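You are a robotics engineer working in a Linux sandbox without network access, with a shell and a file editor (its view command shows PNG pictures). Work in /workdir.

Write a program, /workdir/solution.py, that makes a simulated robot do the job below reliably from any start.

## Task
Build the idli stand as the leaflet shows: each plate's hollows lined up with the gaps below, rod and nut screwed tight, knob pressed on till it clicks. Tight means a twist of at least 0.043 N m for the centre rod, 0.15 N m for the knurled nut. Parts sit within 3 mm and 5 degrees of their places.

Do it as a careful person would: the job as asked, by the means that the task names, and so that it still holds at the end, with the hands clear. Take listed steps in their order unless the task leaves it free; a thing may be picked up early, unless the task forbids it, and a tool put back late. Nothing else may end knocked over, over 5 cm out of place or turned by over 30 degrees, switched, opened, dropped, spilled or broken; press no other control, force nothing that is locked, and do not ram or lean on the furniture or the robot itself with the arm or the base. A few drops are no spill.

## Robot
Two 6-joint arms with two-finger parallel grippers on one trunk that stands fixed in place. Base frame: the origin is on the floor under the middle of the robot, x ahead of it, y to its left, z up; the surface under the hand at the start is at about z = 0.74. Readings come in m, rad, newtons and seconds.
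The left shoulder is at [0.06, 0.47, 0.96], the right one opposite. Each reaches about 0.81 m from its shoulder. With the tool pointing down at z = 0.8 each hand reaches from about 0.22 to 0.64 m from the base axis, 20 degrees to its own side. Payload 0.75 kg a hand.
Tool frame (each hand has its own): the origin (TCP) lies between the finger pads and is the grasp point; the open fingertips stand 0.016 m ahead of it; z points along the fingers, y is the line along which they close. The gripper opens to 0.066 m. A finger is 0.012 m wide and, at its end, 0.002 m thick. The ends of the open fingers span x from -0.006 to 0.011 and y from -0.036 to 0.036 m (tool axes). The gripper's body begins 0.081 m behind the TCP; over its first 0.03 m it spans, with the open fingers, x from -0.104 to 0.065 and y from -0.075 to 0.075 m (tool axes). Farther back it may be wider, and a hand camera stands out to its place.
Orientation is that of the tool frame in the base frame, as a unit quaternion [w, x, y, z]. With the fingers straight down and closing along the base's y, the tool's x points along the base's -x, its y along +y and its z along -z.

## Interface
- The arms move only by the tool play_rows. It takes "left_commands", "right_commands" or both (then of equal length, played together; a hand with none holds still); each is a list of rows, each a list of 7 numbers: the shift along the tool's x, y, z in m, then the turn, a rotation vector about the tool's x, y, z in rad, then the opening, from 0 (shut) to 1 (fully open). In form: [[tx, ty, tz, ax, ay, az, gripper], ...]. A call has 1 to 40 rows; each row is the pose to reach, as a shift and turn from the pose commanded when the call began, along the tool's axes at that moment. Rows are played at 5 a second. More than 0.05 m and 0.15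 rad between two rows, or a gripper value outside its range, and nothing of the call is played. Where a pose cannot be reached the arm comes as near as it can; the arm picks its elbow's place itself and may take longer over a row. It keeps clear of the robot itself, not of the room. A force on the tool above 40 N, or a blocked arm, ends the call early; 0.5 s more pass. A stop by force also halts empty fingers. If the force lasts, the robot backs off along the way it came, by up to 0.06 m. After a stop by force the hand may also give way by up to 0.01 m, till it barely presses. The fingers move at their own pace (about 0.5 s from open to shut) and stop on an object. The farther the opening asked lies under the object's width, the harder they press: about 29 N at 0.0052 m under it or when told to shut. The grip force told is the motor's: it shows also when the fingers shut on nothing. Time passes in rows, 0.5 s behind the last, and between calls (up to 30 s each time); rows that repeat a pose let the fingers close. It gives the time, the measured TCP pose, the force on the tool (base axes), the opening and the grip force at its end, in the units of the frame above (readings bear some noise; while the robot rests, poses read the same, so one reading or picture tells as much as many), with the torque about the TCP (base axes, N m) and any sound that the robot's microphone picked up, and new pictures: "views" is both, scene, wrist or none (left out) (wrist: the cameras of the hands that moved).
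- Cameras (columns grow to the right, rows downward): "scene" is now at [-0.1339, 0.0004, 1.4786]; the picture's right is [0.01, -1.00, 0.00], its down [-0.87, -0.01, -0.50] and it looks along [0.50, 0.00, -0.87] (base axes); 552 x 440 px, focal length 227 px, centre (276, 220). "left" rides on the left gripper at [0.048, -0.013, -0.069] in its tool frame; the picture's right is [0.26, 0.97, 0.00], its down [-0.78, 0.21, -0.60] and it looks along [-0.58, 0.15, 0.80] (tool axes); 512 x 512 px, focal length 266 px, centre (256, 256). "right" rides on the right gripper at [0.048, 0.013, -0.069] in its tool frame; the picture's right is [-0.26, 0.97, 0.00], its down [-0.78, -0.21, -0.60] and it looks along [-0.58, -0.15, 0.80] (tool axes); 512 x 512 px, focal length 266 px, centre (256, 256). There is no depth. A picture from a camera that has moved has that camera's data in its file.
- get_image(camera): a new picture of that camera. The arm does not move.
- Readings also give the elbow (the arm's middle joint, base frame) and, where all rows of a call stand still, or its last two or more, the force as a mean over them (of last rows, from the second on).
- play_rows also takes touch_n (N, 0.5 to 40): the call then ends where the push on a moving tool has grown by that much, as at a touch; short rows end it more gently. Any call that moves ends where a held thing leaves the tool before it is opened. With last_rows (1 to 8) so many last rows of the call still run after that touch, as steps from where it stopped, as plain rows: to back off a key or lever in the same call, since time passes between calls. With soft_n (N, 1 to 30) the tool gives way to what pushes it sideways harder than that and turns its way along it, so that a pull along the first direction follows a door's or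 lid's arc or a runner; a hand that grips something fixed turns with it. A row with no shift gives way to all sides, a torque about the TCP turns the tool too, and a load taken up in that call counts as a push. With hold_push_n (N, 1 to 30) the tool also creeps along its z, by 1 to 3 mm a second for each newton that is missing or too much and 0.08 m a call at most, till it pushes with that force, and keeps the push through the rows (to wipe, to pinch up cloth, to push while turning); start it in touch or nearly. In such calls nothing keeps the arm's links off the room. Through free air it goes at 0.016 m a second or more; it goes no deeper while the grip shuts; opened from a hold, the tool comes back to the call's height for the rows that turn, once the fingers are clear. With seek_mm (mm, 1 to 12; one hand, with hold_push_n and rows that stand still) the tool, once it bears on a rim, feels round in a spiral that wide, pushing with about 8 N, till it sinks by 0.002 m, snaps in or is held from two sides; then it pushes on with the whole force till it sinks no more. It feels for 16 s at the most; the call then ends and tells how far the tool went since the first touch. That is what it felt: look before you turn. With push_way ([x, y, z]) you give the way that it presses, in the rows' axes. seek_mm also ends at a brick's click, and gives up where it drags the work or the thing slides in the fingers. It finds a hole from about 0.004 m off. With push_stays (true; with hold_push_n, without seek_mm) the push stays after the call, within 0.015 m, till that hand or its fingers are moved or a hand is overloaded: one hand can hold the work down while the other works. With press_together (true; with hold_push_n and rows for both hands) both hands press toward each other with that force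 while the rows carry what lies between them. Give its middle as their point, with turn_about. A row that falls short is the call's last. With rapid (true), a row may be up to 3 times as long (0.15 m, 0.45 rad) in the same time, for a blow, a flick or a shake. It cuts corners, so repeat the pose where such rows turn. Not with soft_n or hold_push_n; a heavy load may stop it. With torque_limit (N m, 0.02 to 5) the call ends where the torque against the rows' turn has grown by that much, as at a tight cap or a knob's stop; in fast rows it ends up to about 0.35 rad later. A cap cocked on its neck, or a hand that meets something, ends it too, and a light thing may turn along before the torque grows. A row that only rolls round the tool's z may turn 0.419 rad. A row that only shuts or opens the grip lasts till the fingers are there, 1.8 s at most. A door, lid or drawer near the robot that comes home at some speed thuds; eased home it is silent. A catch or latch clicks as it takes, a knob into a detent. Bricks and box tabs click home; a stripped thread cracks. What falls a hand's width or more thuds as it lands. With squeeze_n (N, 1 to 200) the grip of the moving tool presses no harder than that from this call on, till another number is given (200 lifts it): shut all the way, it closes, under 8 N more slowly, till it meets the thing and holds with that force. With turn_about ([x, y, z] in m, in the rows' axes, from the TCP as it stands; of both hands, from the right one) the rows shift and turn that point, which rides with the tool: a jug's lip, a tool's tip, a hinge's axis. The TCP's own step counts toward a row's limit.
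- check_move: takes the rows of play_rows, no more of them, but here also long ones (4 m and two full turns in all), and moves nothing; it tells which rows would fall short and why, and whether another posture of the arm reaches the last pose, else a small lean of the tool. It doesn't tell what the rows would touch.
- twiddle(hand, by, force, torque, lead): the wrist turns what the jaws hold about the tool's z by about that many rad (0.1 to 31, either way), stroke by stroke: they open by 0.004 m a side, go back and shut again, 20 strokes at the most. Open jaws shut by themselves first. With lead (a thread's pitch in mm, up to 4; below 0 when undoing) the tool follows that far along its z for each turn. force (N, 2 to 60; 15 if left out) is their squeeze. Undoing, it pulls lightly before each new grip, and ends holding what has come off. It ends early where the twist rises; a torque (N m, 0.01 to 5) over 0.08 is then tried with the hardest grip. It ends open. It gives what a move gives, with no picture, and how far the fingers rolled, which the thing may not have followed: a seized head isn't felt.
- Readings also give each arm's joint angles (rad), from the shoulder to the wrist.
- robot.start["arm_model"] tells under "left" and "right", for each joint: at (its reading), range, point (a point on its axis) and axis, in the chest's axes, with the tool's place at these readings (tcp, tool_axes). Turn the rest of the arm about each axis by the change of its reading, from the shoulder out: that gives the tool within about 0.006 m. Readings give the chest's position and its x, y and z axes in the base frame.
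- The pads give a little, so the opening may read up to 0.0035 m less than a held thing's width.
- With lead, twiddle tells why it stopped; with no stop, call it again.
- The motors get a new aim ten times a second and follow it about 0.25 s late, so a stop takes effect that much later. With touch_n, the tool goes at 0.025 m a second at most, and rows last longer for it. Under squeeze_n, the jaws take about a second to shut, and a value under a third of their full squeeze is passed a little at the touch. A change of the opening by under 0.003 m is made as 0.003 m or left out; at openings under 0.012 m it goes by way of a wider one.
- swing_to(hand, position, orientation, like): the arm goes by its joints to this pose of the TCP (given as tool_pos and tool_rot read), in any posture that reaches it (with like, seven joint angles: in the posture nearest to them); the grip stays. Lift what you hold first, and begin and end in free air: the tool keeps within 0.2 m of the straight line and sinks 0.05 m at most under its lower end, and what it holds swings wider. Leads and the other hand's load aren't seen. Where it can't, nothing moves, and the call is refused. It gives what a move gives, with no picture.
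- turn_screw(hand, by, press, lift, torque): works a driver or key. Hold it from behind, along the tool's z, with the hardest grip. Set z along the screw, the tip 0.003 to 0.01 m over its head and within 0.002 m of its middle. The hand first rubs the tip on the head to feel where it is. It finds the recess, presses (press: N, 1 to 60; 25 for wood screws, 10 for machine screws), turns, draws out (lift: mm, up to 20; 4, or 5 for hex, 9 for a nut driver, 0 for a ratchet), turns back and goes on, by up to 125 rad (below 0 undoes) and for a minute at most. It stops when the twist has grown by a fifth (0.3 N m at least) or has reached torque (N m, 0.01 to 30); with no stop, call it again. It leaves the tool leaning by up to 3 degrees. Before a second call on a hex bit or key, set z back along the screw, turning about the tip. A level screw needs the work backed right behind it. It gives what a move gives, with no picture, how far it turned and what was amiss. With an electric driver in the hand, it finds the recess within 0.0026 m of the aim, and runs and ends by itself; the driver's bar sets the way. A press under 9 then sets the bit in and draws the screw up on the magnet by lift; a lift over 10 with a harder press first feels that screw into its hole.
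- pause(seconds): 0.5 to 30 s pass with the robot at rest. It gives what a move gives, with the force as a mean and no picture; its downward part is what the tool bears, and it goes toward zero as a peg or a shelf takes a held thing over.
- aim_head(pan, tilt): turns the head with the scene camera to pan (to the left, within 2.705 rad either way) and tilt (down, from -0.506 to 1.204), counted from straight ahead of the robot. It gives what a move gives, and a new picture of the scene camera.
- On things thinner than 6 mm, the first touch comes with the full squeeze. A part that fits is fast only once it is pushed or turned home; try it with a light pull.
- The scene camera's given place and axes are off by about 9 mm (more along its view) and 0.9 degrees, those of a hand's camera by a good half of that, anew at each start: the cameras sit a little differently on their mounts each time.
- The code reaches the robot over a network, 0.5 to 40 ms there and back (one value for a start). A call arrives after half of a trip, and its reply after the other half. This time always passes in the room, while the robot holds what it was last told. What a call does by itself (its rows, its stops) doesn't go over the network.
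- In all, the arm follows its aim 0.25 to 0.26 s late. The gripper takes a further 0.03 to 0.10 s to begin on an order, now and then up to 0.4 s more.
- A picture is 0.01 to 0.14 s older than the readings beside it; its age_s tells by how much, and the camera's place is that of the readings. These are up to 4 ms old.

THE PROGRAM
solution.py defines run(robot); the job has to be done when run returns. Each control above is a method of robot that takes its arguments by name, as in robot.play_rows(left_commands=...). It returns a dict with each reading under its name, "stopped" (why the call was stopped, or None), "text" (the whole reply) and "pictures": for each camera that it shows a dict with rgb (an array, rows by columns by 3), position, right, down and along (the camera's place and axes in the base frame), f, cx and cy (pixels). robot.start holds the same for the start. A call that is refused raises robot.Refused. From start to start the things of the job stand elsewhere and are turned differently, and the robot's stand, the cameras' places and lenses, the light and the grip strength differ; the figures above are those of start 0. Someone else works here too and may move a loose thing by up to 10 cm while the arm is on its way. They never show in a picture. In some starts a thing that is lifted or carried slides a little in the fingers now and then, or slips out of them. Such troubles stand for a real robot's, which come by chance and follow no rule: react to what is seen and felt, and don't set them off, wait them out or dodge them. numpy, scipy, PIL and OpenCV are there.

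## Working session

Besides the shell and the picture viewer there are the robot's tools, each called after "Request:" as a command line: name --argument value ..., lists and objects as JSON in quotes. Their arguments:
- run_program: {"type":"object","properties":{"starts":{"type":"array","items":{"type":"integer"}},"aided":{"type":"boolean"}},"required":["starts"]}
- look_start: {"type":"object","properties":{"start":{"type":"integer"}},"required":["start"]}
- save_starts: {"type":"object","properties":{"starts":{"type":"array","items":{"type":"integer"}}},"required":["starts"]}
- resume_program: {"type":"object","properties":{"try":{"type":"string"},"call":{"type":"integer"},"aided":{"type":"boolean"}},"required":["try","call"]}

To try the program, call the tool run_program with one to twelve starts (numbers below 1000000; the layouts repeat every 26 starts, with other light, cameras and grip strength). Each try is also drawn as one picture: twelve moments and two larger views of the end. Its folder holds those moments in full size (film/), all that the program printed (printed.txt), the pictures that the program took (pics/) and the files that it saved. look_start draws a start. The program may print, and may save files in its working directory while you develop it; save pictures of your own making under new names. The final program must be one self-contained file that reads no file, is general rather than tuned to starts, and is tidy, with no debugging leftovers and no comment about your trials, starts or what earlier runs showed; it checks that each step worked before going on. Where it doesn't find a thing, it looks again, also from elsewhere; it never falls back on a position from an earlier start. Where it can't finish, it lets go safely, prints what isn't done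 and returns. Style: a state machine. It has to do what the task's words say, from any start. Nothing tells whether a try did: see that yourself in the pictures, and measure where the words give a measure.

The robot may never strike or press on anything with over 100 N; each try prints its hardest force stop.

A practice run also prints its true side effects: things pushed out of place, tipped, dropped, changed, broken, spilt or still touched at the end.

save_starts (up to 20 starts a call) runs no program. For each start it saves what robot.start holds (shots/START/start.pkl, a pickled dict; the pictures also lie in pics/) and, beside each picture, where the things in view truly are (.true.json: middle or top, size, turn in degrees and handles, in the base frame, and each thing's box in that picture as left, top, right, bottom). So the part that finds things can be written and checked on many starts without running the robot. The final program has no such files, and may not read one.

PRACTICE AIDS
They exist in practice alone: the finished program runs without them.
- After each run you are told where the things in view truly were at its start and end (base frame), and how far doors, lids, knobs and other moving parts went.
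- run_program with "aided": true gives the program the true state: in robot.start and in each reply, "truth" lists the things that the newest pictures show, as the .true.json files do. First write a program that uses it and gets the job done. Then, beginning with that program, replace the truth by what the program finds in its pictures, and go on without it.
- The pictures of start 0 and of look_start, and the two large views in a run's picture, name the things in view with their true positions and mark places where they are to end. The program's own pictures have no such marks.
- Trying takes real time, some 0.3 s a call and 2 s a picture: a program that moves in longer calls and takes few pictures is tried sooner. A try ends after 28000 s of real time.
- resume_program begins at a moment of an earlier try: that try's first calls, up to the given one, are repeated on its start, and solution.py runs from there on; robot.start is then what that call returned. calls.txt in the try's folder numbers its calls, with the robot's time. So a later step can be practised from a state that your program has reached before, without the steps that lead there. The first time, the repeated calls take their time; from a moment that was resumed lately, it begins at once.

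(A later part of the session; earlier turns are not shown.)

```bash
cd /workdir; cat src/50_hands.py src/60_job.py
```

```text
# ----------------------------------------------------------------- handling

STROKE = 2.7                                 # how far the wrist rolls to either side when screwing
FINGER_END = np.array([9, 0, 16]) * MM       # the corner of the shut fingers that presses


def load_of(hold):
    """Spheres that fill a held part, in the tool frame."""
    spheres = hold.spheres()
    return np.c_[hold.pos + spheres[:, :3] @ hold.rot.T, spheres[:, 3]]


def go_to(arm, world, pos, rot, hold=None):
    goal = arm.joints_for(pos, rot)
    if goal is None:
        raise Trouble("a pose is out of reach")
    travel(arm, world, goal, hold and load_of(hold))


def look_at(arm, world, target, distance, earlier=None):
    """A close picture of the target: from above, or from well aside of an earlier one."""
    def cost(choice):
        q, ray = choice
        aspect = angle_between(ray, -UP) if earlier is None else abs(angle_between(ray, target - earlier.pos) - 0.7)
        return 2 * aspect + 0.3 * np.abs(q - arm.aim).max() + 0.2 * abs(q[5])

    arm.opening = FULL_OPENING
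    for farther in (0.0, 0.05, 0.1):
        for q, _ in sorted(viewpoints(arm, world, target, distance + farther), key=cost)[:8]:
            if route(arm, world, q):
                travel(arm, world, q)
                return arm.look()
    raise Trouble("the %s arm finds no place to look from" % arm.side)


def holds(arm, kind):
    return abs(arm.gap + 1 * MM - 2 * kind.radius) < 2.5 * MM


def check_hold(arm, kind):
    if not holds(arm, kind):
        raise Trouble("the %s is not in the fingers" % kind.name)


def close_on(arm, part, pos, rot):
    """Come down on the part with the fingers just wide enough, and shut them; gives the hold."""
    arm.opening = opening_for(part.kind)
    arm.line(pos + 20 * MM * UP, rot, step=0.012)
    arm.settle(pos + 20 * MM * UP, rot, within=(1.5 * MM, 1.5 * MM, 2.5 * MM))
    arm.line(pos + 3 * MM * UP, rot, step=0.007)
    arm.settle(pos + 0.5 * MM * UP, rot)
    arm.grip(0)
    check_hold(arm, part.kind)
    return hold_of(part, arm.pos, arm.rot)


def seen_hold(hold, view):
    """The hold as this picture of the hand shows it; it can only have slid and pivoted between the pads."""
    views, pivot = [hand_view(view)], 0.04 if hold.kind is ROD else 0.15
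    turn = 0.1 * (hold.kind.period > 0)
    found = search([hold], views, [3 * MM, 0.3 * MM, 3 * MM, 0.005, pivot, turn], 1500)
    return polish(found, views, [2 * MM, 0.3 * MM, 2 * MM, 0.005, pivot / 3, turn], hold)


def lower(arm, pos, rot, step=2 * MM, lag=4 * MM):
    """Step down till the tool is at this height; False if something holds it up."""
    z = arm.pos[2]
    while arm.pos[2] > pos[2] + 0.5 * MM:
        if arm.pos[2] - z > lag:
            return False
        z = min(max(z - step, pos[2]), z - 2 * MM)
        arm.line(at_height(pos, z), rot, step=max(step / 2, 4 * MM), free=False)
    return True


def work_down(arm, pos, rot, step=3 * MM):
    """Lower a part on the rod; where it sits up on an edge, stir it in widening circles till it slips on."""
    for radius in np.array([1.0, 1.5, 2.2, 3.0, 1.5]) * MM:
        if lower(arm, pos, rot, step):
            return True
        centre = at_height(pos, arm.pos[2] - 4 * MM)
        circle = np.vstack([ring(8) * radius * np.minimum(np.arange(1, 9) / 3, 1)[:, None], np.zeros(3)])
        path = [arm.joints_for(centre + offset, rot) for offset in circle]
        arm.follow([q for q in path if q is not None])
    return lower(arm, pos, rot, step)


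def let_go(arm):
    """Ease off, open the fingers and draw them clear."""
    arm.bear_down(0, arm.q)
    if not arm.opening:
        arm.grip(arm.gap + 16 * MM)
    back = unit(UP - arm.rot[:, 2]) if arm.rot[2, 2] > -0.9 else UP
    for way, distance in ((back, HOVER), (UP, HOVER), (UP, HOVER / 2)):
        path = arm.line_path(arm.aim, arm.pos + way * distance, arm.rot, step=0.012)
        if path:
            arm.follow(path)
            arm.learn()
            return


def stroke(arm, twist):
    """Screw what the fingers hold in by most of a turn, bearing down on it; gives the turn, and whether it is tight."""
    start = arm.rolled
    arm.bear_down(8, arm.q)
    tight = bool(arm.roll(STROKE - start, torque_limit=twist)["stopped"])
    arm.bear_down(0, arm.q)
    return arm.rolled - start, tight


# ------------------------------------------------------------ state machine

TIGHT = {ROD: 0.043, NUT: 0.15}              # N m
LEAD = 1.25 * MM                             # of both threads
LEAST_MATCH = 0.1
MOST_TROUBLES = 6


class State(Enum):
    CALIBRATE = auto()
    SURVEY = auto()
    CHOOSE = auto()
    PICK = auto()
    SET_DOWN = auto()
    PLANT_ROD = auto()
    THREAD = auto()
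    INSPECT = auto()
    SCREW = auto()
    PRESS = auto()
    RECOVER = auto()
    FINISH = auto()
    DONE = auto()


class Job:
    """The states; each does one step, checks it and names the next."""

    def __init__(self, robot):
        self.robot = robot
        self.arms = [Arm(robot, side) for side in SIDES]
        self.world = self.site = self.plan = self.hold = self.views = None
        self.working = None                  # the arm that is not parked
        self.witness = None                  # the arm that last saw the stand
        self.fast = []                       # the parts that have been screwed tight or pressed home
        self.rod_in_socket = True
        self.troubles = 0

    def use(self, arm):
        """Park the other arm, so that only one is over the board."""
        if self.working not in (None, arm):
            travel(self.working, self.world, PARKED)
            arm.sync()
        self.working = arm
        return arm

    def nearest(self, place):
        return min(self.arms, key=lambda arm: flat(place - SHOULDER[arm.side]))

    def calibrate(self):
        for arm in self.arms:
            arm.sync()
        for arm in self.arms:
            arm.follow(arm.joint_path(arm.aim, PARKED))
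        picture = self.robot.get_image(camera="scene")["pictures"]["scene"]
        board = find_board(View(picture, np.array(picture["position"]), camera_axes(picture)))
        self.views = []
        for arm in self.arms:
            for q in SURVEY:
                arm.follow(arm.joint_path(arm.aim, q))
                self.views.append(arm.look())
            arm.follow(arm.joint_path(arm.aim, PARKED))
        board, miss = calibrate(self.views, board)
        self.world = World(board)
        return State.SURVEY

    def tour(self):
        """Pictures of the whole table, each time from somewhat other places."""
        views = []
        for arm in sorted(self.arms, key=lambda arm: arm is not self.working):
            self.use(arm).opening = FULL_OPENING
            for q in SURVEY + RANDOM.uniform(-0.06, 0.06, SURVEY.shape):
                if route(arm, self.world, q):
                    travel(arm, self.world, q)
                    views.append(arm.look())
        return views

    def survey(self):
        """Find the fixtures and every part that is not yet built in."""
        world = self.world
        views, self.views = self.views or self.tour(), None
        for view in views:
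            hide(view, world.built)
        wanted = ORDER[len(world.built):]
        table = Map(world, views)
        world.front, world.loose, world.posts = table.table_front(), [], world.posts[:0]
        for kind in (PLATE, FOOT, SOCKET, SLEEVE):
            world.loose += table.sightings(kind, 1 if kind is SOCKET else wanted.count(kind))
        world.posts = table.leaflet()
        greys = table.sightings(NUT, sum(kind in wanted for kind in GREY))
        world.loose += greys
        world.posts = np.vstack([world.posts, table.pegs()])
        for socket in [part for part in world.loose if part.kind is SOCKET]:
            world.loose.remove(socket)
            world.posts = np.vstack([world.posts, [*socket.pos[:2], SOCKET.radius, socket.pos[2] + SOCKET.above]])
            world.loose += [Part(ROD, at_height(socket.pos, BOARD_Z + ROD.rest))] * self.rod_in_socket
        self.tell_apart(greys, [kind for kind in GREY if kind in wanted])
        return State.CHOOSE

    def tell_apart(self, guesses, kinds):
        """Look closely at the small grey things, and put the parts that they are in their stead."""
        world, fits = self.world, []
        for guess in sorted(guesses, key=lambda part: part.pos[1]):
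            arm = self.use(self.nearest(guess.pos))
            views = [look_at(arm, world, guess.pos, 0.15)]
            views.append(look_at(arm, world, guess.pos, 0.15, views[0]))
            fits.append({kind: locate(world, kind, guess.pos, views) for kind in kinds})
        choices = [[fit[kind] for fit, kind in zip(fits, order)] for order in itertools.permutations(kinds)]
        best = max(choices, key=lambda parts: sum(part.score for part in parts))
        world.loose = [part for part in world.loose if part not in guesses] + best

    def choose(self):
        """Decide what comes next."""
        world = self.world
        last = world.built[-1].kind if world.built else None
        if last in (ROD, NUT, KNOB) and last not in self.fast:
            return State.PRESS if last is KNOB else State.SCREW
        if last is KNOB:
            return State.FINISH
        self.site = self.site or choose_site(self.arms, world)
        for part in world.loose:
            if part.kind not in (FOOT, ROD) and flat(part.pos - self.site.pos) < keep_off(part.kind) - 5 * MM * (last is not None):
                self.plan = put_aside(self.arms, world, part, self.site)
                if self.plan:
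                    return State.PICK
        kind = ORDER[len(world.built)]
        parts = [part for part in world.loose if part.kind is kind]
        if not parts:
            raise Trouble("no %s is to be seen" % kind.name)
        goal, rise = (self.site, 0.0) if kind is FOOT else seat(world.built, kind)
        self.plan = fetch_plan(self.arms, world, parts, goal, rise, self.site)
        if self.plan is None:
            raise Trouble("there is no way to bring the %s" % kind.name)
        return State.PICK

    def see_stand(self, arm):
        """Look at the stand and take its place from its topmost wide part."""
        world = self.world
        wide = [part for part in world.built if part.kind.period][-1]
        view = look_at(arm, world, wide.pos, 0.21)
        seen = polish(search([wide], [view], [0.008, 0.008, 0, 0, 0, 0.2], 1200), [view], [0.003, 0.003, 0.4 * MM, 0, 0, 0.1])
        for part in world.built:
            part.pos = at_height(seen.pos, part.pos[2])
        wide.rot = seen.rot
        self.witness = arm
        return seen

    def sight(self, part, views):
        """Take the part's pose from these pictures; the newest has to show it."""
        seen = locate(self.world, SOCKET if part.kind is ROD else part.kind, part.pos, views)
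        part.match = rated(seen, views[-1:]).match
        if part.match < LEAST_MATCH:
            raise Trouble("the %s is not where it was" % part.kind.name)
        part.pos, part.rot = (at_height(seen.pos, part.pos[2]), part.rot) if part.kind is ROD else (seen.pos, seen.rot)

    def replan(self):
        """The same move, with the grasp fitted to the part's newest pose; None if it doesn't do any more."""
        old, arm, world = self.plan, self.plan.arm, self.world
        options = grasps(arm, world, old.part)
        for option in options:
            option.cost += 0.7 * np.linalg.norm(vector_of(old.rot.T @ option.rot))
        plan = cheapest(world, options, old.goals, old.rise)
        if plan is not None:
            plan.final, self.plan = old.final, plan
        return plan

    def pick(self):
        """Look at the part from afar and from just over it, take it and lift it."""
        world, part, arm = self.world, self.plan.part, self.use(self.plan.arm)
        if world.built and self.plan.final and self.witness is not arm:
            self.see_stand(arm)
        low = at_height(part.pos, min(part.pos[2], BOARD_Z + 0.02))
        views = [look_at(arm, world, low, {PLATE: 0.21, FOOT: 0.21, ROD: 0.26}.get(part.kind, 0.15))]
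        for _ in range(4):
            self.sight(part, views)
            plan = self.replan()
            if plan is None:
                if len(views) > 1:
                    return State.CHOOSE
                views.append(look_at(arm, world, low, 0.17, views[0]))
                continue
            hover = plan.pos + (HOVER + 15 * MM * (part.kind is ROD)) * UP
            if np.linalg.norm(hover - arm.pos) < 15 * MM and np.linalg.norm(vector_of(arm.rot.T @ plan.rot)) < 0.3:
                break
            arm.opening = opening_for(part.kind) + 20 * MM
            go_to(arm, world, hover, plan.rot)
            views = views[:2] + [arm.look()]
        else:
            raise Trouble("the pose of the %s is unclear" % part.kind.name)
        self.hold = close_on(arm, part, plan.pos, plan.rot)
        world.loose.remove(part)
        self.rod_in_socket &= part.kind is not ROD
        arm.heard = ""
        arm.line(arm.pos + HOVER * UP, arm.rot, step=0.01)
        check_hold(arm, part.kind)
        if not plan.final or part.kind is FOOT:
            return State.SET_DOWN
        return State.PLANT_ROD if part.kind is ROD else State.THREAD

    def bring(self, goals, rise):
        """Carry the held part to that far over the handiest of the goals, and see how it is held; gives this goal."""
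        arm = self.plan.arm
        _, goal = placing(arm, self.world, self.hold, goals, rise)
        if goal is None:
            raise Trouble("there is no way to place the %s" % self.hold.kind.name)
        pos, rot = tool_for(self.hold, goal)
        go_to(arm, self.world, pos + rise * UP, rot, self.hold)
        check_hold(arm, goal.kind)
        self.hold = seen_hold(self.hold, arm.look())
        return goal

    def set_down(self):
        """Put the held part on the board."""
        arm = self.plan.arm
        goal = self.bring(self.plan.goals, HOVER)
        pos, rot = tool_for(self.hold, goal)
        arm.line(pos + 6 * MM * UP, rot, step=0.012)
        arm.settle(pos + 5 * MM * UP, rot, within=(2 * MM,) * 3)
        lower(arm, pos - 1.5 * MM * UP, rot, step=3 * MM, lag=2 * MM)
        check_hold(arm, goal.kind)
        goal.pos = at_height(arm.point(self.hold.pos), goal.pos[2])
        self.hold = None
        (self.world.built if self.plan.final else self.world.loose).append(goal)
        let_go(arm)
        return State.INSPECT if self.plan.final else State.CHOOSE

    def plant_rod(self):
        """Set the rod's stud into the foot; it has caught when the foot rises with it."""
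        arm, foot = self.plan.arm, self.world.built[0]
        goal = self.bring(turned(seat(self.world.built, ROD)[0]), 25 * MM)
        for _ in range(5):
            goal.pos = at_height(foot.pos, goal.pos[2])
            pos, rot = tool_for(self.hold, goal)
            arm.line(pos + 5 * MM * UP, rot, step=0.012)
            arm.settle(pos + 4 * MM * UP, rot, point=self.hold.pos - self.hold.axis * ROD.below)
            lower(arm, pos - 3 * MM * UP, rot, lag=2 * MM)
            touched = arm.pos[2]
            arm.line(pos + 20 * MM * UP, rot, step=0.006)
            check_hold(arm, ROD)
            view = arm.look()
            down, up = (search([Part(FOOT, foot.pos + rise * UP, foot.rot)], [view], [0.006, 0.006, 0.001, 0.03, 0.03, 0.1], 1200)
                        for rise in (0, arm.pos[2] - touched))
            if up.score > down.score:
                lower(arm, pos - 1.5 * MM * UP, rot, step=4 * MM, lag=2 * MM)
                self.hold = None
                self.world.built.append(goal)
                let_go(arm)
                return State.SCREW
            foot.pos = at_height(down.pos, foot.pos[2])
            self.hold = seen_hold(self.hold, view)
        raise Trouble("the rod doesn't catch in the foot")

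    def thread(self):
        """Lower the held part over the rod's tip till it is felt to sit where it belongs."""
        arm, world, kind = self.plan.arm, self.world, self.hold.kind
        target, rise = seat(world.built, kind)
        goal = self.bring(turned(target), rise + 25 * MM)
        pos, rot = tool_for(self.hold, goal)
        arm.line(pos + (rise + 7 * MM) * UP, rot, step=0.012)
        arm.settle(pos + (rise + 6 * MM) * UP, rot, point=self.hold.pos - self.hold.axis * kind.below)
        if not work_down(arm, pos + (rise - 4 * MM) * UP, rot):
            raise Trouble("the %s doesn't go over the tip" % kind.name)
        if kind is not KNOB:
            work_down(arm, pos + max(rise - 30 * MM, 2 * MM) * UP, rot, 6 * MM)
        lower(arm, pos + 4 * MM * UP, rot, step=25 * MM, lag=6 * MM)
        lower(arm, pos - 5 * MM * UP, rot, step=3 * MM, lag=2 * MM)
        check_hold(arm, kind)
        if abs(arm.pos[2] - pos[2]) > 4.4 * MM:
            raise Trouble("the %s doesn't sit where it belongs" % kind.name)
        self.hold = None
        world.built.append(goal)
        let_go(arm)
        return State.INSPECT

    def inspect(self):
        self.see_stand(self.working)
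        return State.CHOOSE

    def screw(self):
        """Run the rod or the nut down, till two strokes in a row end at the twist that is asked for."""
        world, part = self.world, self.world.built[-1]
        arm = self.use(self.nearest(part.pos))
        if self.witness is not arm or part.kind is ROD:
            self.see_stand(arm)
        rot = tool_rot(bearing(part.pos - SHOULDER[arm.side]), 0, -STROKE)
        home = seat(world.built[:-1], part.kind)[0].pos[2] - THREAD_RUN
        reach = UP * (GRIP[2] + (8 * MM if part.kind is ROD else 1.5 * MM))
        arm.opening = 2 * part.kind.radius + 10 * MM
        go_to(arm, world, at_height(part.pos, BOARD_Z + ROD_TOP + 28 * MM), rot)
        arm.line(part.pos + reach + 3 * MM * UP, rot, step=0.008)
        tight_strokes = 0
        for _ in range(14):
            arm.settle(part.pos + reach, rot)
            arm.grip(0)
            check_hold(arm, part.kind)
            turn, tight = stroke(arm, 1.06 * TIGHT[part.kind])
            part.pos[2] = max(part.pos[2] - turn / (2 * np.pi) * LEAD, home)
            tight_strokes = tight_strokes + 1 if tight else 0
            if tight_strokes == 2:
                let_go(arm)
                if part.pos[2] - home > 2.5 * MM:
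                    raise Trouble("the %s jams before it is home" % part.kind.name)
                part.pos[2] = home
                self.fast.append(part.kind)
                return State.INSPECT
            arm.grip(2 * part.kind.radius + 10 * MM)
            arm.roll(-turn)
        raise Trouble("the %s doesn't get tight" % part.kind.name)

    def press(self):
        """Push on the knob with the shut fingers, harder and harder till it is heard to snap home."""
        knob = self.world.built[-1]
        arm = self.use(self.nearest(knob.pos))
        if self.witness is not arm:
            self.see_stand(arm)
        rot = tool_rot(bearing(knob.pos - SHOULDER[arm.side]), 0.3)
        pos = knob.pos + KNOB.above * UP - rot @ FINGER_END
        arm.opening = 0
        go_to(arm, self.world, pos + 25 * MM * UP, rot)
        arm.line(pos + 6 * MM * UP, rot, step=0.008)
        arm.settle(pos + 4 * MM * UP, rot, within=(1 * MM,) * 3)
        lower(arm, pos - 5 * MM * UP, rot, lag=2 * MM)
        touching = arm.q.copy()
        for force in (12, 16, 20, 24, 28):
            arm.bear_down(force, touching)
            if "snap" in arm.heard + self.plan.arm.heard:
                self.fast.append(KNOB)
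                let_go(arm)
                return State.CHOOSE
        raise Trouble("the knob doesn't click")

    def recover(self):
        """Draw back, put down what is still in the fingers, or else look at everything afresh."""
        arm, world = self.working, self.world
        self.witness = None
        if world is None:
            return State.CALIBRATE
        if self.hold and holds(arm, self.hold.kind):
            part = carried(self.hold, arm.pos, arm.rot)
            over_stand = len(world.built) > 1 and flat(part.pos - world.built[0].pos) < 0.02
            rise = BOARD_Z + (ROD_TOP if over_stand else 0.03) + part.kind.rest + 15 * MM - part.pos[2]
            arm.line(arm.pos + max(rise, 0) * UP, arm.rot, step=0.008)
            self.plan = way_down(arm, world, self.hold, self.site)
            if self.plan is None:
                raise Trouble("there is no place to put the %s down" % part.kind.name)
            return State.SET_DOWN
        self.hold = None
        if arm is not None:
            let_go(arm)
        return State.SURVEY

    def finish(self):
        """Take the hands out of the way, and tell what is left undone."""
        if KNOB not in self.fast:
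            built = len(self.world.built) if self.world else 0
            print("Not done:", ", ".join(kind.name for kind in ORDER[built:]))
        if self.working:
            with contextlib.suppress(Trouble):
                travel(self.working, self.world, PARKED)
        return State.DONE

    def run(self, state=State.CALIBRATE):
        while state is not State.DONE:
            try:
                state = getattr(self, state.name.lower())()
            except (Trouble, self.robot.Refused) as trouble:
                print("%s: %s" % (state.name, trouble))
                self.troubles += 1
                state = State.RECOVER if self.troubles <= MOST_TROUBLES else State.FINISH


def run(robot):
    Job(robot).run()
```

```bash
cd /workdir; cat exp/log.py lv.py mkres.py lg.sh build.py ed.py sim.py
```

```text
# ---- dev harness
import pickle,io,base64,traceback,sys,time
np.set_printoptions(precision=1,suppress=True,linewidth=190)
CALLS=[0]; NPIC=[0]; LOGV=[]; CKPT={}; JOB=[None]; G=globals(); LOG=[]
_print=print
def say(*a,out=False):
    t=' '.join(str(x) for x in a); LOG.append(t)
    if out: _print(t)
def print(*a):
    j=JOB[0]; say(f"  !! c{CALLS[0]} b{len(j.world.built) if j.world else 0}",*a,out=True)
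class Wrap:
    def __init__(s,r): s.r=r; s.start=r.start; s.Refused=r.Refused; s.last=r.start
    def __getattr__(s,n):
        f=getattr(s.r,n)
        def g(**k):
            CALLS[0]+=n!='check_move'; r=f(**k); s.last=r if 'clock' in r else s.last
            x=' / '.join(l for l in r['text'].splitlines() if not l.startswith(('left','right','chest','head','clock','stops so')))
            if x or r['stopped']: say('      >>',x[:300])
            return r
        return g
class Pk(pickle.Pickler):
    def persistent_id(s,o):
        if isinstance(o,Wrap): return 'robot'
        if isinstance(o,Kind): return o.name.upper()
        if isinstance(o,type) and G.get(o.__name__) is o: return o.__name__
        if isinstance(o,dict) and 'clock' in o: return 'reply'
        if isinstance(o,View): return 'none'
def freeze(o):
    b=io.BytesIO(); Pk(b).dump(o); return b.getvalue()
def thaw(b,robot):
    u=pickle.Unpickler(io.BytesIO(b)); u.persistent_load=lambda n:{'robot':robot,'reply':robot and robot.start,'none':None}[n] if n.islower() else G[n]; return u.load()
def dsc(p):
    t=angle_between(p.axis,UP)/DEG
    return f"{p.kind.name} {p.pos/MM} y{p.yaw/DEG:.0f}"+(f" t{t:.0f}@{bearing(p.axis)/DEG:.0f}" if t>.5 else '')+f" m{p.match:.2f}"
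def pitch_of(h): return np.arctan2(-h.rot[0,2],-h.rot[2,2])
def after(owner,name,f):
    get,put=(G.get,G.__setitem__) if owner is None else (lambda n:getattr(owner,n),lambda n,v:setattr(owner,n,v))
    try: old=get(name)
    except AttributeError: return
    if old is None: return
    def new(*a,**k):
        r=old(*a,**k); f(r,*a,**k); return r
    put(name,new)
def tru(r,near=None):
    for t in r.get('truth') or []:
        if near is None or flat(np.array(t['centre'])-near)<.04 and 'board' not in t['name']: say('        T',t['name'][-6:],(np.array(t['centre'])/MM).round().astype(int),t['yaw'],t['tilt'],t['foot_top_z'])
def _look(v,a):
    j=JOB[0]; LOGV.append(dict(n=NPIC[0],side=a.side,q=v.q,f=v.f,gap=a.gap,state=j.state_name,job=freeze(j),truth=a.reply.get('truth'),call=CALLS[0])); say('    pic',NPIC[0],a.side[0]); NPIC[0]+=1
after(Arm,'look',_look)
def ft(a): return f"F{np.array(a.reply.get(a.side+'_mean force',a.reply[a.side+'_wrist_force']))} Tz{a.reply[a.side+'_ft_torque'][2]:.2f} gap{a.gap/MM:.1f} fg{a.reply[a.side+'_finger_force']}"
after(None,'lower',lambda r,a,pos,rot,*x,**k:say('    lower z%.1f'%(pos[2]/MM),r,(a.pos-pos)/MM,ft(a)))
after(None,'seen_hold',lambda r,h,v:say('    hold',r.pos/MM,'by',(r.pos-h.pos)/MM,vector_of(r.rot@h.rot.T)/DEG,'m%.2f'%r.match,err(carried(r,v.arm.pos,v.arm.rot),v.arm.reply)))
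after(Arm,'settle',lambda r,a,pos,rot,**k:say('    settle',r/MM,'%.1fdeg'%(np.linalg.norm(vector_of(rot@a.rot.T))/DEG)))
after(Arm,'grip',lambda r,a,o,**k:say('    grip %.0f z%.1f'%(o/MM,a.pos[2]/MM),ft(a)))
after(Arm,'roll',lambda r,a,o,**k:say('    roll %.2f -> %.2f'%(o,a.rolled),a.pos/MM,ft(a)))
after(None,'travel',lambda r,a,w,q,*k:say('    travel miss',(a.pos-a.pose_at(q)[0])/MM) if np.linalg.norm(a.pos-a.pose_at(q)[0])>.005 else None)
def err(p,reply):
    T=[t for t in reply.get('truth') or [] if p.kind.name in t['name'] and not (p.kind is ROD and 'board' in t['name'])]
    if not T: return ''
    def c(t): return np.array(t['centre'])+(.0135*heading((t['yaw']+90)*DEG) if p.kind is FOOT else 0)
    t=min(T,key=lambda t:np.linalg.norm((c(t)-p.pos+[0,0,.006*(p.kind is PLATE)])*[1,1,.5]))
    y=f" dy{wrap(p.yaw/DEG-t['yaw']-(90 if p.kind is PLATE else -90),120):.0f}" if p.kind.period else ''
    return f" ERR {((p.pos-c(t))/MM)[:2]}{y} tt{t['tilt']} z{t['foot_top_z']}"
after(Job,'sight',lambda r,j,p,v,*k:say('    saw',dsc(p),err(p,v[-1].arm.reply)))
after(Job,'see_stand',lambda r,j,a,*k:(say('    stand',dsc(r),err(r,a.reply)),VERBOSE and tru(a.reply,r.pos)))
after(Job,'choose',lambda r,j:j.plan and say('    plan',j.plan.arm.side,dsc(j.plan.part),'pitch %.2f cost %.1f'%(pitch_of(j.plan.hold),j.plan.cost),'' if j.plan.final else 'aside '+dsc(j.plan.goal)))
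after(None,'calibrate',lambda r,*a:say('    calibrated',r[0]/MM,'%.2f'%r[1]))
after(Job,'survey',lambda r,j:[say('    found',dsc(p)) for p in j.world.loose])
VERBOSE=False; RESUME=None; STOP=lambda j,s:False
class Halt(BaseException): pass
def hook(name):
    old=getattr(Job,name)
    def new(j):
        j.state_name=name; n=len(j.world.built) if j.world else 0
        CKPT[CALLS[0]]=CKPT.get(CALLS[0]) or (name,freeze(j)); say(f"{j.robot.last['clock']:.0f}s call {CALLS[0]} {name.upper()} built {n}")
        if STOP(j,name): raise Halt
        return old(j)
    setattr(Job,name,new)
def run(robot):
    for s in State:
        if hasattr(Job,s.name.lower()) and s.name!='DONE': hook(s.name.lower())
    robot=Wrap(robot); t0=time.process_time()
    try:
        if RESUME:
            CALLS[0]=RESUME[0]; JOB[0]=j=thaw(base64.b64decode(RESUME[2]),robot)
            for a in j.arms: a.note(robot.start)
            G.get('PREP',lambda j:None)(j)
            j.run(State[RESUME[1].upper()])
        else: JOB[0]=j=Job(robot); j.state_name=''; j.run()
    except Halt: pass
    except Exception: say(traceback.format_exc()[-700:],out=True)
    say('END built',len(j.world.built) if j.world else 0,'calls',CALLS[0],'pics',NPIC[0],'clock %.0f cpu %.0f'%(robot.last['clock'],time.process_time()-t0),out=True)
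    open('log.txt','w').write('\n'.join(LOG)+'\n'); pickle.dump(dict(views=LOGV,ckpt=CKPT),open('log.pkl','wb'))
exec(open('/workdir/dv.py').read())
import io,base64
_s=open('/workdir/exp/log.py').read(); G=globals()
exec(_s[_s.index('def thaw'):_s.index('def after')])
class Run:
    def __init__(s,run):
        s.R=glob.glob('/workdir/runs/'+run+'*/log.pkl')[0][:-7]; s.D=pickle.load(open(s.R+'log.pkl','rb')); s.E=s.D['views']
        F=[f for f in sorted(glob.glob(s.R+'pics/*.png'),key=lambda f:int(f.split('/')[-1].split('_')[0])) if 'scene' not in f and '/000_' not in f]
        s.F=F[len(F)-len(s.E):]
    def job(s,call): return thaw(s.D['ckpt'][call][1],None)
    def __getitem__(s,n):
        e=s.E[n]; j=thaw(e['job'],None); a=j.arms[SIDES.index(e['side'])]; assert e['side'] in s.F[n]
        v=View(dict(rgb=cv2.imread(s.F[n])[...,::-1].copy(),f=e['f'],cx=256,cy=256),*a.camera_at(e['q']))
        v.arm,v.q,v.job,v.e,v.gap,v.tag=a,e['q'],j,e,e['gap'],str(n); v.hidden=finger_mask(v,e['gap']); v.tool=a.pose_at(v.q); return v
    def tour(s,first=0):
        j=thaw(s.E[first+16]['job'],None); V=[s[n] for n in range(first,first+16)]
        for v in V: v.arm=j.arms[SIDES.index(v.arm.side)]; v.pos,v.axes=v.arm.camera_at(v.q); v.hidden=finger_mask(v)
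        return V
def circ(p,r,z,n=24): return p.pos+(ring(n)*r*MM+UP*z*MM)@p.rot.T
#!/usr/bin/env python3
# usage: mkres.py RUN CALL [state] -> exp/res.py
import sys,glob,pickle,base64
R=glob.glob('/workdir/runs/'+sys.argv[1]+'*/log.pkl')[0]; C=pickle.load(open(R,'rb'))['ckpt']; c=int(sys.argv[2]); n,b=C[c]
open('/workdir/exp/res.py','w').write('RESUME=%r\n'%((c,sys.argv[3] if len(sys.argv)>3 else n,base64.b64encode(b).decode()),)); print(R,c,n)
#!/bin/bash
# lg.sh RUN FROMCALL TOCALL : log between two calls
awk -v a=$2 -v b=$3 '/^[0-9]+s call/{c=$3} c>=a&&c<=b' /workdir/runs/$1*/log.txt | sed 's/  */ /g; s/\[ /[/g' | cut -c1-${4:-150}
#!/usr/bin/env python3
import sys,glob
files=sorted(glob.glob('/workdir/src/*.py'))
s=''.join(open(f).read() for f in files).rstrip()+'\n'
open('/workdir/lib.py','w').write(s)
for a in sys.argv[1:]: s+='\n\n'+open('/workdir/exp/'+a+'.py').read()
open('/workdir/solution.py','w').write(s)
compile(s,'solution.py','exec'); print(len(s.splitlines()),'lines')
def sub(p,*pairs):
    import glob
    p=glob.glob('/workdir/src/'+p+'*')[0] if p[0].isdigit() else '/workdir/'+p; s=open(p).read()
    for a,b in zip(pairs[::2],pairs[1::2]):
        assert s.count(a)==1,(a,s.count(a)); s=s.replace(a,b)
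    open(p,'w').write(s)
def redo(p,name,new):
    """replace a def (or method) by name"""
    import glob,re
    p=glob.glob('/workdir/src/'+p+'*')[0]; L=open(p).read().split('\n')
    k=[i for i,l in enumerate(L) if re.match(r'\s*def '+name+r'\(',l)]; assert len(k)==1,(name,k); k=k[0]; ind=len(L[k])-len(L[k].lstrip()); e=k+1
    while e<len(L) and (not L[e].strip() or len(L[e])-len(L[e].lstrip())>ind): e+=1
    while not L[e-1].strip(): e-=1
    L[k:e]=new.strip('\n').split('\n') if new else []; open(p,'w').write('\n'.join(L))
from dv import *
from alltruth import things
PEG=np.array([(-.065,.185),(-.107,.235),(-.1,-.13),(-.1,-.18),(-.1,-.23),(.01,-.2),(.09,-.18)])
def mk(s):
    T=things(s); b=[t for t in T if 'board' in t['name']][0]; W=World(np.array([*b['centre'][:2],(b['yaw']+90)*DEG])); B=at_height(W.board,0)
    for t in T:
        if t is b: continue
        k=[k for n,k in KN.items() if n in t['name']][0]; c=np.array(t['centre']); y=t['yaw']*DEG
        p=Part(k,at_height(c,t['foot_top_z'][1]-k.above),rot_z(y+np.pi/2*(k is PLATE)-np.pi/2*(k is FOOT)))
        if k is FOOT: p.pos+=.0135*heading(y+np.pi/2)
        if t['tilt']:
            d=c-B; out=np.array([np.sign(d[0]),0,0]) if abs(d[0])-.17>abs(d[1])-.43 else np.array([0,np.sign(d[1]),0])
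            p.rot=rot_of(np.cross(UP,out)*t['tilt']*DEG)@p.rot; p.pos[2]=c[2]+.008*(k is PLATE)
            if k is KNOB: p.pos[2]=.747
        W.loose.append(p)
    if not any(p.kind is WASHER for p in W.loose): W.loose.append(Part(WASHER,B+[0,-.135,.763]))
    W.posts=np.array([[*(B[:2]+p),.004,PEG_TOP] for p in PEG]+[[*(B[:2]+[-.1,.125]),.018,.77]]+[[max(.79,B[0]+.25),y,.02,1.03] for y in np.arange(-.1,.4,.02)])
    A=[]
    for h,sg in (('left',-1),('right',1)):
        M=np.array([[-.256*sg,.9667,0],[-.7753,-.2053*sg,-.5972],[-.5773,-.1532*sg,.8021]])
        a=fakearm(h,(np.zeros(6),np.zeros(6),(np.array([.0478,.0128*sg,-.0686]),M))); a.aim=PARKED.copy(); A.append(a)
    return W,A
def pitch(h): return np.arctan2(-h.rot[0,2],-h.rot[2,2])
def do(W,plan,rise=0):
    a=plan.arm; h=plan.hold; txt=f" {plan.part.kind.name[:2]}{a.side[0].upper()}{pitch(h):.1f}/{plan.cost:.1f}"+('' if plan.final else '*')
    a.opening=a.gap=.066; q=a.joints_for(plan.pos+HOVER*UP,plan.rot)
    if route(a,W,q) is None: txt+='!r1'
    a.aim=q; W.loose.remove(plan.part); a.opening=a.gap=2*h.kind.radius
    pos,rot=tool_for(h,plan.goal); q=a.joints_for(pos+(rise+HOVER)*UP,rot); sp=h.spheres()
    if route(a,W,q,np.c_[h.pos+sp[:,:3]@h.rot.T,sp[:,3]]) is None: txt+='!r2'
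    a.aim=q; (W.built if plan.final else W.loose).append(plan.goal); return txt
def sim(s):
    W,A=mk(s); t0=time.time(); foot=[p for p in W.loose if p.kind is FOOT][0]
    site=choose_site(A,W); line=f"{s} site{(site.pos[:2]*1e3).round().astype(int)} {[round(flat(site.pos-SHOULDER[h]),2).item() for h in SIDES]}"
    for p in list(W.loose):
        if p.kind not in (FOOT,ROD) and flat(p.pos-site.pos)<keep_off(p.kind):
            plan=put_aside(A,W,p,site)
            line+=do(W,plan) if plan else ' NOCLEAR'
    line+=' |'
    for kind in ORDER:
        parts=[p for p in W.loose if p.kind is kind]
        goal,rise=(site,0) if kind is FOOT else seat(W.built,kind)
        if not parts: line+=' -'; W.built.append(goal); continue
        for _ in range(4):
            plan=fetch_plan(A,W,[p for p in W.loose if p.kind is kind],goal,rise,site)
            if plan is None: line+=' FAIL'+kind.name; W.built.append(goal); break
            line+=do(W,plan,rise*plan.final)
            if plan.final: break
        else: W.built.append(goal)
        if kind is ROD: W.built[1].pos[2]-=.008
    print(line,f'{time.time()-t0:.0f}s',flush=True)
if __name__=='__main__':
    for s in eval(sys.argv[1]): sim(s)
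```

```bash
cd /workdir; ls runs | tail -20; ls runs/035_start3 runs/035_start3/pics | head -80; cat runs/035_start3/printed.txt; tail -5 runs/035_start3/calls.txt | cut -c1-200; cat dv.py; free -m
```

```text
025_start5
026_start5
027_start5
028_start5
029_start5
030_start5
031_start5
032_start5
033_start5
034_start5
035_start0
035_start1
035_start2
035_start3
035_start4
035_start6
035_start7
035_start8
036_start6
037_start6
runs/035_start3:
calls.txt
film
film.png
pics
printed.txt
solution.py

runs/035_start3/pics:
000_left.json
000_left.png
000_right.json
000_right.png
000_scene.json
000_scene.png
006_scene.json
006_scene.png
008_left.json
008_left.png
011_left.json
011_left.png
014_left.json
014_left.png
016_left.json
016_left.png
019_left.json
019_left.png
021_left.json
021_left.png
024_left.json
024_left.png
026_left.json
026_left.png
031_right.json
031_right.png
033_right.json
033_right.png
036_right.json
036_right.png
039_right.json
039_right.png
042_right.json
042_right.png
044_right.json
044_right.png
047_right.json
047_right.png
049_right.json
049_right.png
054_right.json
054_right.png
056_right.json
056_right.png
059_right.json
059_right.png
061_right.json
061_right.png
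43 121.3 s play_rows
44 131.4 s play_rows
45 132.1 s play_rows
46 134.4 s play_rows
47 135.2 s play_rows
exec(open('/workdir/lib.py').read())
import pickle,glob,sys,time
np.set_printoptions(precision=2,suppress=True,linewidth=170)
KN={'foot':FOOT,'rod':ROD,'plate':PLATE,'sleeve':SLEEVE,'washer':WASHER,'nut':NUT,'knob':KNOB}
import os
def fakearm(side,c):
    a=Arm.__new__(Arm); a.side=side; a.base_error=np.zeros(6); a.note=lambda r:None; a.reply=None; a.opening=a.gap=.066
    if isinstance(c,dict): a.__dict__.update(c)
    else: a.offsets,a.mount_error,a.mount=c[:3]
    return a
def calof(a): return {k:getattr(a,k) for k in ('offsets','base_error','mount_error','mount','gains')}
def loadv(run,recal=False):
    R=glob.glob('/workdir/runs/'+run+'*/log.pkl')[0][:-7]
    D=pickle.load(open(R+'log.pkl','rb')); out=[]; D['s']=int(R.split('start')[-1][:-1]); D['R']=R
    if os.path.exists(R+'recal.pkl') and not recal: D['cal'],D['board']=pickle.load(open(R+'recal.pkl','rb'))
    D['A']={h:fakearm(h,c) for h,c in D['cal'].items()}
    F=[f for f in sorted(glob.glob(R+'pics/*.png'),key=lambda f:int(f.split('/')[-1].split('_')[0])) if 'scene' not in f and '/000_' not in f]
    for e in D['views']:
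        if e['rgb'] is None: e['rgb']=cv2.imread(F[e['n']])[...,::-1].copy(); assert e['side'] in F[e['n']]
        v=View(dict(rgb=e['rgb'],f=e['f'],cx=256,cy=256),e['pos'],e['axes']); v.tag=e['tag']; v.side=e['side']; v.q=e['q']; v.gap=e['gap']; v.e=e; v.arm=D['A'][v.side]; out.append(v)
    if recal:
        for a in D['A'].values(): a.offsets,a.base_error,a.mount_error=np.zeros((3,6))
        for v in out: v.pos,v.axes=v.arm.camera_at(v.q)
        D['board'],res=calibrate(out[:16],D['board']*[1,1,0]+[.02,-.02,0]); print(run,'miss',round(res,3),D['board']*1e3,*[a.base_error[:5]*1e3 for a in D['A'].values()])
        pickle.dump(({h:calof(a) for h,a in D['A'].items()},D['board']),open(R+'recal.pkl','wb'))
    for v in out:
        if not hasattr(v.arm,'fingers'): v.arm.fingers=finger_mask(v)
        v.pos,v.axes=v.arm.camera_at(v.q); v.hidden=v.arm.fingers; v.tool=v.arm.pose_at(v.q)
    return out,D
def show(v,p,half=None,size=250,label='',**kw):
    px,n,L,st=outline(p.kind,v,p.pos[None],p.rot[None]); px,L,st=px[0],L[0],st[0]
    return crop(v,p.pos,half or p.kind.extent*1.25+.008,size,label or f'{v.tag} {p.match:.2f}',[px[(L>0)&(abs(st)>.5)],px[(L>0)&(abs(st)<=.5)]],**kw)
def rect(v,c,ex,ey,hw,hh,px,grid=5,label=''):
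    a=np.arange(-hw,hw,1/px)+.5/px; b=np.arange(-hh,hh,1/px)+.5/px
    X=np.array(c)+(a[None,:,None]*ex-b[:,None,None]*ey)*1e-3
    im=sample(v.rgb,v.project(X)); im=(255*(im/255.)**.7).astype(np.uint8)[...,::-1].copy()
    for i in range(-(hw//grid)*grid,hw,grid):
        for j in range(-(hh//grid)*grid,hh,grid):
            cv2.circle(im,(int((i+hw)*px),int((j+hh)*px)),1 if (i or j) else 2,(0,0,255) if (i and j) else (0,255,255),-1)
    cv2.putText(im,label,(3,12),0,.45,(0,255,255),1)
    return im
def top(v,c,hw,px,grid=5,label=''): return rect(v,c,np.array([0,-1.,0]),np.array([1.,0,0]),hw,hw,px,grid,label)
def side(v,c,hw,hh,px,grid=5,label=''):
    d=unit(at_height(np.array(c)-v.pos,0)); return rect(v,c,np.cross(d,UP),UP,hw,hh,px,grid,label)
def crop(v,c,half,size=250,label='',pts=(),img=None,gamma=.7):
    u=v.project(np.array(c,float)); h=half*v.f/((np.array(c)-v.pos)@v.axes[2]); k=size/2/h
    src=(255*np.clip(v.colours()/230.,0,1)**gamma) if img is None else img
    M=np.array([[k,0,size/2-k*(u[0]-.5)-.5],[0,k,size/2-k*(u[1]-.5)-.5]])
    im=np.clip(cv2.warpAffine(src.astype(np.float32),M,(size,size),flags=cv2.INTER_CUBIC),0,255).astype(np.uint8)
    im=(np.dstack([im]*3) if im.ndim==2 else im[...,::-1]).copy()
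    for P,col in zip(pts,[(0,0,255),(0,255,255),(255,0,0),(255,0,255)]):
        P=np.asarray(P)
        if not len(P): continue
        for p in ((v.project(P) if P.shape[-1]==3 else P)-u)*k+size/2: cv2.circle(im,(int(p[0]*4-2),int(p[1]*4-2)),3,col,-1,cv2.LINE_AA,2)
    cv2.putText(im,label,(3,12),0,.42,(0,255,255),1); return im
def mont(ims,cols,name='a'):
    H=max(i.shape[0] for i in ims);W=max(i.shape[1] for i in ims); M=np.zeros(((len(ims)+cols-1)//cols*H,min(cols,len(ims))*W,3),np.uint8)
    for k,i in enumerate(ims): M[k//cols*H:k//cols*H+i.shape[0],k%cols*W:k%cols*W+i.shape[1]]=i
    cv2.imwrite('/workdir/view/'+name+'.png',M)
def plot(series,W=380,H=300,label='',lim=None):
    im=np.full((H,W,3),255,np.uint8); P=np.concatenate([np.c_[x,y] for x,y in series]); lo,hi=(P.min(0),P.max(0)) if lim is None else map(np.array,lim); sp=hi-lo+1e-9
    for (x,y),col in zip(series,[(255,0,0),(0,0,255),(0,150,0),(0,0,0),(200,0,200),(0,150,200)]*9):
        u=(np.c_[x,y]-lo)/sp*[W-30,-(H-40)]+[20,H-15]; u=u.astype(np.int32); cv2.polylines(im,[u],False,col,1)
        for p in u: cv2.circle(im,tuple(map(int,p)),1,col,-1)
    cv2.putText(im,f'{label} x[{lo[0]:.3g},{hi[0]:.3g}] y[{lo[1]:.3g},{hi[1]:.3g}]',(3,12),0,.42,(0,0,0),1); return im
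def gauge(D):
    """maps true points to the calibrated frame"""
    from alltruth import things
    b=[t for t in things(D['s']%26) if 'board' in t['name']][0]; y=(b['yaw']+90)*DEG
    return lambda p: at_height(D['board'],0)+rot_z(D['board'][2]-y)@(np.array(p)-at_height(b['centre'],0))
RUNS=['024_start27','024_start28','024_start33','024_start37','024_start48','024_start49','022_start32','022_start35']
def truepart(D,t,g=None):
    g=g or gauge(D); k=[k for n,k in KN.items() if n in t['name']][0]; p=at_height(g(t['centre']),t['foot_top_z'][1]-k.above); y=t['yaw']*DEG+D['board'][2]
    if k is FOOT: p=p+.0135*heading(y+np.pi/2)
    if k is ROD: k=SOCKET; p[2]=.761
    if t['tilt']: p[2]=t['centre'][2]+.006*(k is PLATE)
    return Part(k,p,rot_z(y+np.pi/2*(k is PLATE)-np.pi/2*(k is FOOT)))
               total        used        free      shared  buff/cache   available
Mem:            3984         294        3689          13         222        3690
Swap:              0           0           0
```

```bash
cd /workdir; for s in 0 1 2 4 6 7 8; do echo == $s; cat runs/035_start$s/printed.txt | cut -c1-160; done
```

```text
== 0
  !! c123 b1 PICK: the rod is not where it was
  !! c179 b1 PICK: the rod is not where it was
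  !! c235 b1 PICK: the rod is not where it was
  !! c291 b1 PICK: the rod is not where it was
  !! c347 b1 PICK: the rod is not where it was
  !! c403 b1 PICK: the rod is not where it was
  !! c459 b1 PICK: the rod is not where it was
  !! c459 b1 Not done: rod, plate, sleeve, plate, sleeve, plate, sleeve, plate, sleeve, plate, sleeve, washer, nut, knob
END built 1 calls 460 pics 185 clock 1247 cpu 229
== 1
  !! c274 b3 THREAD: the sleeve doesn't go over the tip
  !! c387 b4 THREAD: the plate doesn't sit where it belongs
  !! c480 b5 THREAD: the sleeve doesn't sit where it belongs
  !! c503 b5 PICK: the sleeve is not in the fingers
  !! c583 b5 THREAD: the sleeve doesn't sit where it belongs
  !! c851 b10 THREAD: the plate doesn't sit where it belongs
  !! c852 b10 RECOVER: there is no place to put the plate down
  !! c852 b10 Not done: plate, sleeve, washer, nut, knob
END built 10 calls 853 pics 117 clock 1585 cpu 181
== 2
  !! c405 b6 PICK: the plate is not where it was
  !! c644 b10 PICK: the right arm was stopped: stopped in row 6 (right hand): the held thing left the tool; the commanded pose is now the measured one
  !! c744 b10 THREAD: the plate doesn't sit where it belongs
END built 15 calls 1047 pics 153 clock 1988 cpu 217
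== 4
  !! c125 b1 PLANT_ROD: the left arm was stopped: stopped in row 2 (left hand): the force on the tool passed its limit at 41 N (the readings are from after the 
  !! c133 b1 SET_DOWN: the left arm was stopped: stopped in row 2 (left hand): the force on the tool passed its limit at 41 N (the readings are from after the s
  !! c149 b1 PICK: the rod is not where it was
  !! c197 b1 CHOOSE: no rod is to be seen
  !! c247 b1 CHOOSE: no rod is to be seen
  !! c297 b1 CHOOSE: no rod is to be seen
  !! c347 b1 CHOOSE: no rod is to be seen
  !! c347 b1 Not done: rod, plate, sleeve, plate, sleeve, plate, sleeve, plate, sleeve, plate, sleeve, washer, nut, knob
END built 1 calls 348 pics 125 clock 872 cpu 162
== 6
  !! c262 b2 THREAD: the plate doesn't sit where it belongs
  !! c344 b3 PICK: the sleeve is not in the fingers
  !! c405 b3 PICK: the washer is not where it was
  !! c480 b3 PICK: the sleeve is not in the fingers
  !! c557 b3 PICK: the sleeve is not in the fingers
  !! c579 b3 SURVEY: the left arm was stopped: stopped in row 6 (left hand): the force on the tool passed its limit at 40 N (the readings are from after the sto
  !! c659 b3 PICK: the sleeve is not in the fingers
  !! c659 b3 Not done: sleeve, plate, sleeve, plate, sleeve, plate, sleeve, plate, sleeve, washer, nut, knob
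END built 3 calls 661 pics 154 clock 1367 cpu 210
== 7
  !! c238 b3 PICK: the sleeve is not in the fingers
  !! c318 b3 THREAD: a straight move is out of reach
  !! c322 b3 SET_DOWN: a straight move is out of reach
  !! c327 b3 SET_DOWN: a straight move is out of reach
  !! c331 b3 SET_DOWN: a straight move is out of reach
  !! c331 b3 RECOVER: a straight move is out of reach
  !! c331 b3 RECOVER: a straight move is out of reach
  !! c331 b3 Not done: sleeve, plate, sleeve, plate, sleeve, plate, sleeve, plate, sleeve, washer, nut, knob
END built 3 calls 333 pics 68 clock 697 cpu 118
== 8
  !! c77 b1 PICK: the rod is not where it was
  !! c133 b1 PICK: the rod is not where it was
  !! c189 b1 PICK: the rod is not where it was
  !! c245 b1 PICK: the rod is not where it was
  !! c301 b1 PICK: the rod is not where it was
  !! c357 b1 PICK: the rod is not where it was
  !! c413 b1 PICK: the rod is not where it was
  !! c413 b1 Not done: rod, plate, sleeve, plate, sleeve, plate, sleeve, plate, sleeve, plate, sleeve, washer, nut, knob
END built 1 calls 414 pics 178 clock 1087 cpu 216
```

```bash
cd /workdir; ./lg.sh 035_start2 180 330 130 | grep -v "pic \|settle" | head -70
```

```text
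442s call 220 INSPECT built 2
 stand foot [412.7 75.7 774. ] y55 m0.46 ERR [-3.7 4.2] dy1 tt0 z[0.752, 0.78]
448s call 222 CHOOSE built 2
 plan left plate [573.3 355.8 770. ] y0 m0.00 pitch 0.91 cost 1.2 
448s call 222 PICK built 2
 saw plate [575.2 355.4 770.3] y11 m0.63 ERR [-5.8 5.4] dy1 tt0 z[0.752, 0.776]
 travel miss [-4.3 1.8 -15.5]
 saw plate [575.1 355.3 770.7] y11 t1@-60 m0.16 ERR [-5.9 5.3] dy1 tt0 z[0.752, 0.776]
 saw plate [574.8 355.6 770.4] y11 m0.40 ERR [-6.2 5.6] dy1 tt0 z[0.752, 0.776]
 grip 0 z784.3 F[5.9 0.4 -1.3] Tz-0.08 gap21.1 fg30.8
481s call 235 THREAD built 2
 hold [6.7 0.1 13.6] by [-0.4 0.1 0.1] [-2.3 0.1 -1.7] m0.31 ERR [-3.6 3. ] dy1 tt1 z[0.967, 0.994]
 lower z973.6 True [-0.8 0.2 -1.1] F[4.7 -3.2 1.3] Tz-0.18 gap21.0 fg31.0
 lower z947.6 True [-0.1 0.2 0. ] F[1.4 -0.3 3.8] Tz-0.21 gap21.0 fg30.9
 lower z814.6 True [0.2 -0.3 -1.8] F[-4.6 2.6 2.3] Tz-0.24 gap21.0 fg31.2
 lower z805.6 False [0.7 -0.6 5.8] F[-8.6 6.7 6.9] Tz-0.03 gap21.0 fg31.0
 grip 37 z811.3 F[-1.6 0.7 -1.1] Tz0.02 gap37.0 fg0.1
514s call 262 INSPECT built 3
 stand plate [413.4 75.2 797.4] y-5 m0.26 ERR [-3.6 3.2] dy0 tt0 z[0.779, 0.803]
522s call 264 CHOOSE built 3
 plan left sleeve [471.8 262.9 759.4] y-30 m0.00 pitch 0.91 cost 2.0 
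522s call 264 PICK built 3
 saw sleeve [471.7 262.8 759.4] y-0 m0.36 ERR [-6.3 3.8] tt0 z[0.752, 0.767]
 saw sleeve [471.7 262.7 759.7] y0 m0.48 ERR [-6.3 3.7] tt0 z[0.752, 0.767]
 grip 0 z772.7 F[-0.2 0.3 -0.6] Tz0.08 gap14.8 fg31.0
557s call 277 THREAD built 3
 hold [5.8 -0. 11.9] by [-0.4 -0. -1.1] [0. 2. -0.] m0.16 ERR [-2.6 3.2] tt0 z[0.979, 0.994]
 lower z972.2 True [0.1 -0.2 -0.9] F[-2.5 2.2 2. ] Tz-0.11 gap14.8 fg30.8
 lower z946.2 False [0.4 -0.2 5.2] F[0.6 0.3 3.5] Tz-0.17 gap14.8 fg30.9
 lower z946.2 True [0.3 -0.1 -1. ] F[-1.1 1.8 2.9] Tz-0.15 gap14.8 fg31.3
 lower z826.2 True [0.3 -0.5 0.2] F[-7.1 5.4 4. ] Tz-0.19 gap14.8 fg31.4
 lower z817.2 False [0.3 -0.5 9.4] F[11.2 -6. -5. ] Tz-0.07 gap14.8 fg30.7
 grip 31 z826.4 F[0.9 -0.3 -2.1] Tz-0.07 gap30.8 fg0.0
595s call 309 INSPECT built 4
 stand plate [413.6 74.8 797.5] y-5 m0.15 ERR [-3.4 2.8] dy0 tt0 z[0.779, 0.803]
602s call 311 CHOOSE built 4
 plan left plate [565.8 179.7 770. ] y0 m0.00 pitch 0.91 cost 1.5 
602s call 311 PICK built 4
 saw plate [565.7 180.2 770.2] y41 m0.38 ERR [-4.3 5.2] dy1 tt0 z[0.752, 0.776]
 saw plate [565.6 180.2 770.3] y41 m0.50 ERR [-4.4 5.2] dy1 tt0 z[0.752, 0.776]
 grip 0 z783.1 F[-8.7 1.9 5. ] Tz0.14 gap21.1 fg30.3
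626s call 322 THREAD built 4
 hold [6. -0. 13.4] by [-0.1 -0. 0.4] [3.7 -0.2 2.9] m0.28 ERR [-2.9 3.2] dy1 tt0 z[0.966, 0.991]
 lower z973.0 True [-0.2 -0.2 -2. ] F[-3.2 3.8 0.2] Tz0.19 gap21.0 fg30.7
 lower z947.0 True [-0.2 0.2 0.3] F[-0.8 -1. 1.2] Tz0.13 gap21.0 fg31.4
 lower z842.0 True [-0.9 0.7 0.2] F[-0.9 0.4 3.6] Tz0.21 gap21.0 fg31.2
 lower z833.0 False [-1.1 -0.1 6.1] F[-3.9 5.2 7.8] Tz0.16 gap20.9 fg30.5
 grip 37 z838.4 F[3.1 -8. -0.9] Tz0.09 gap37.0 fg0.0
```

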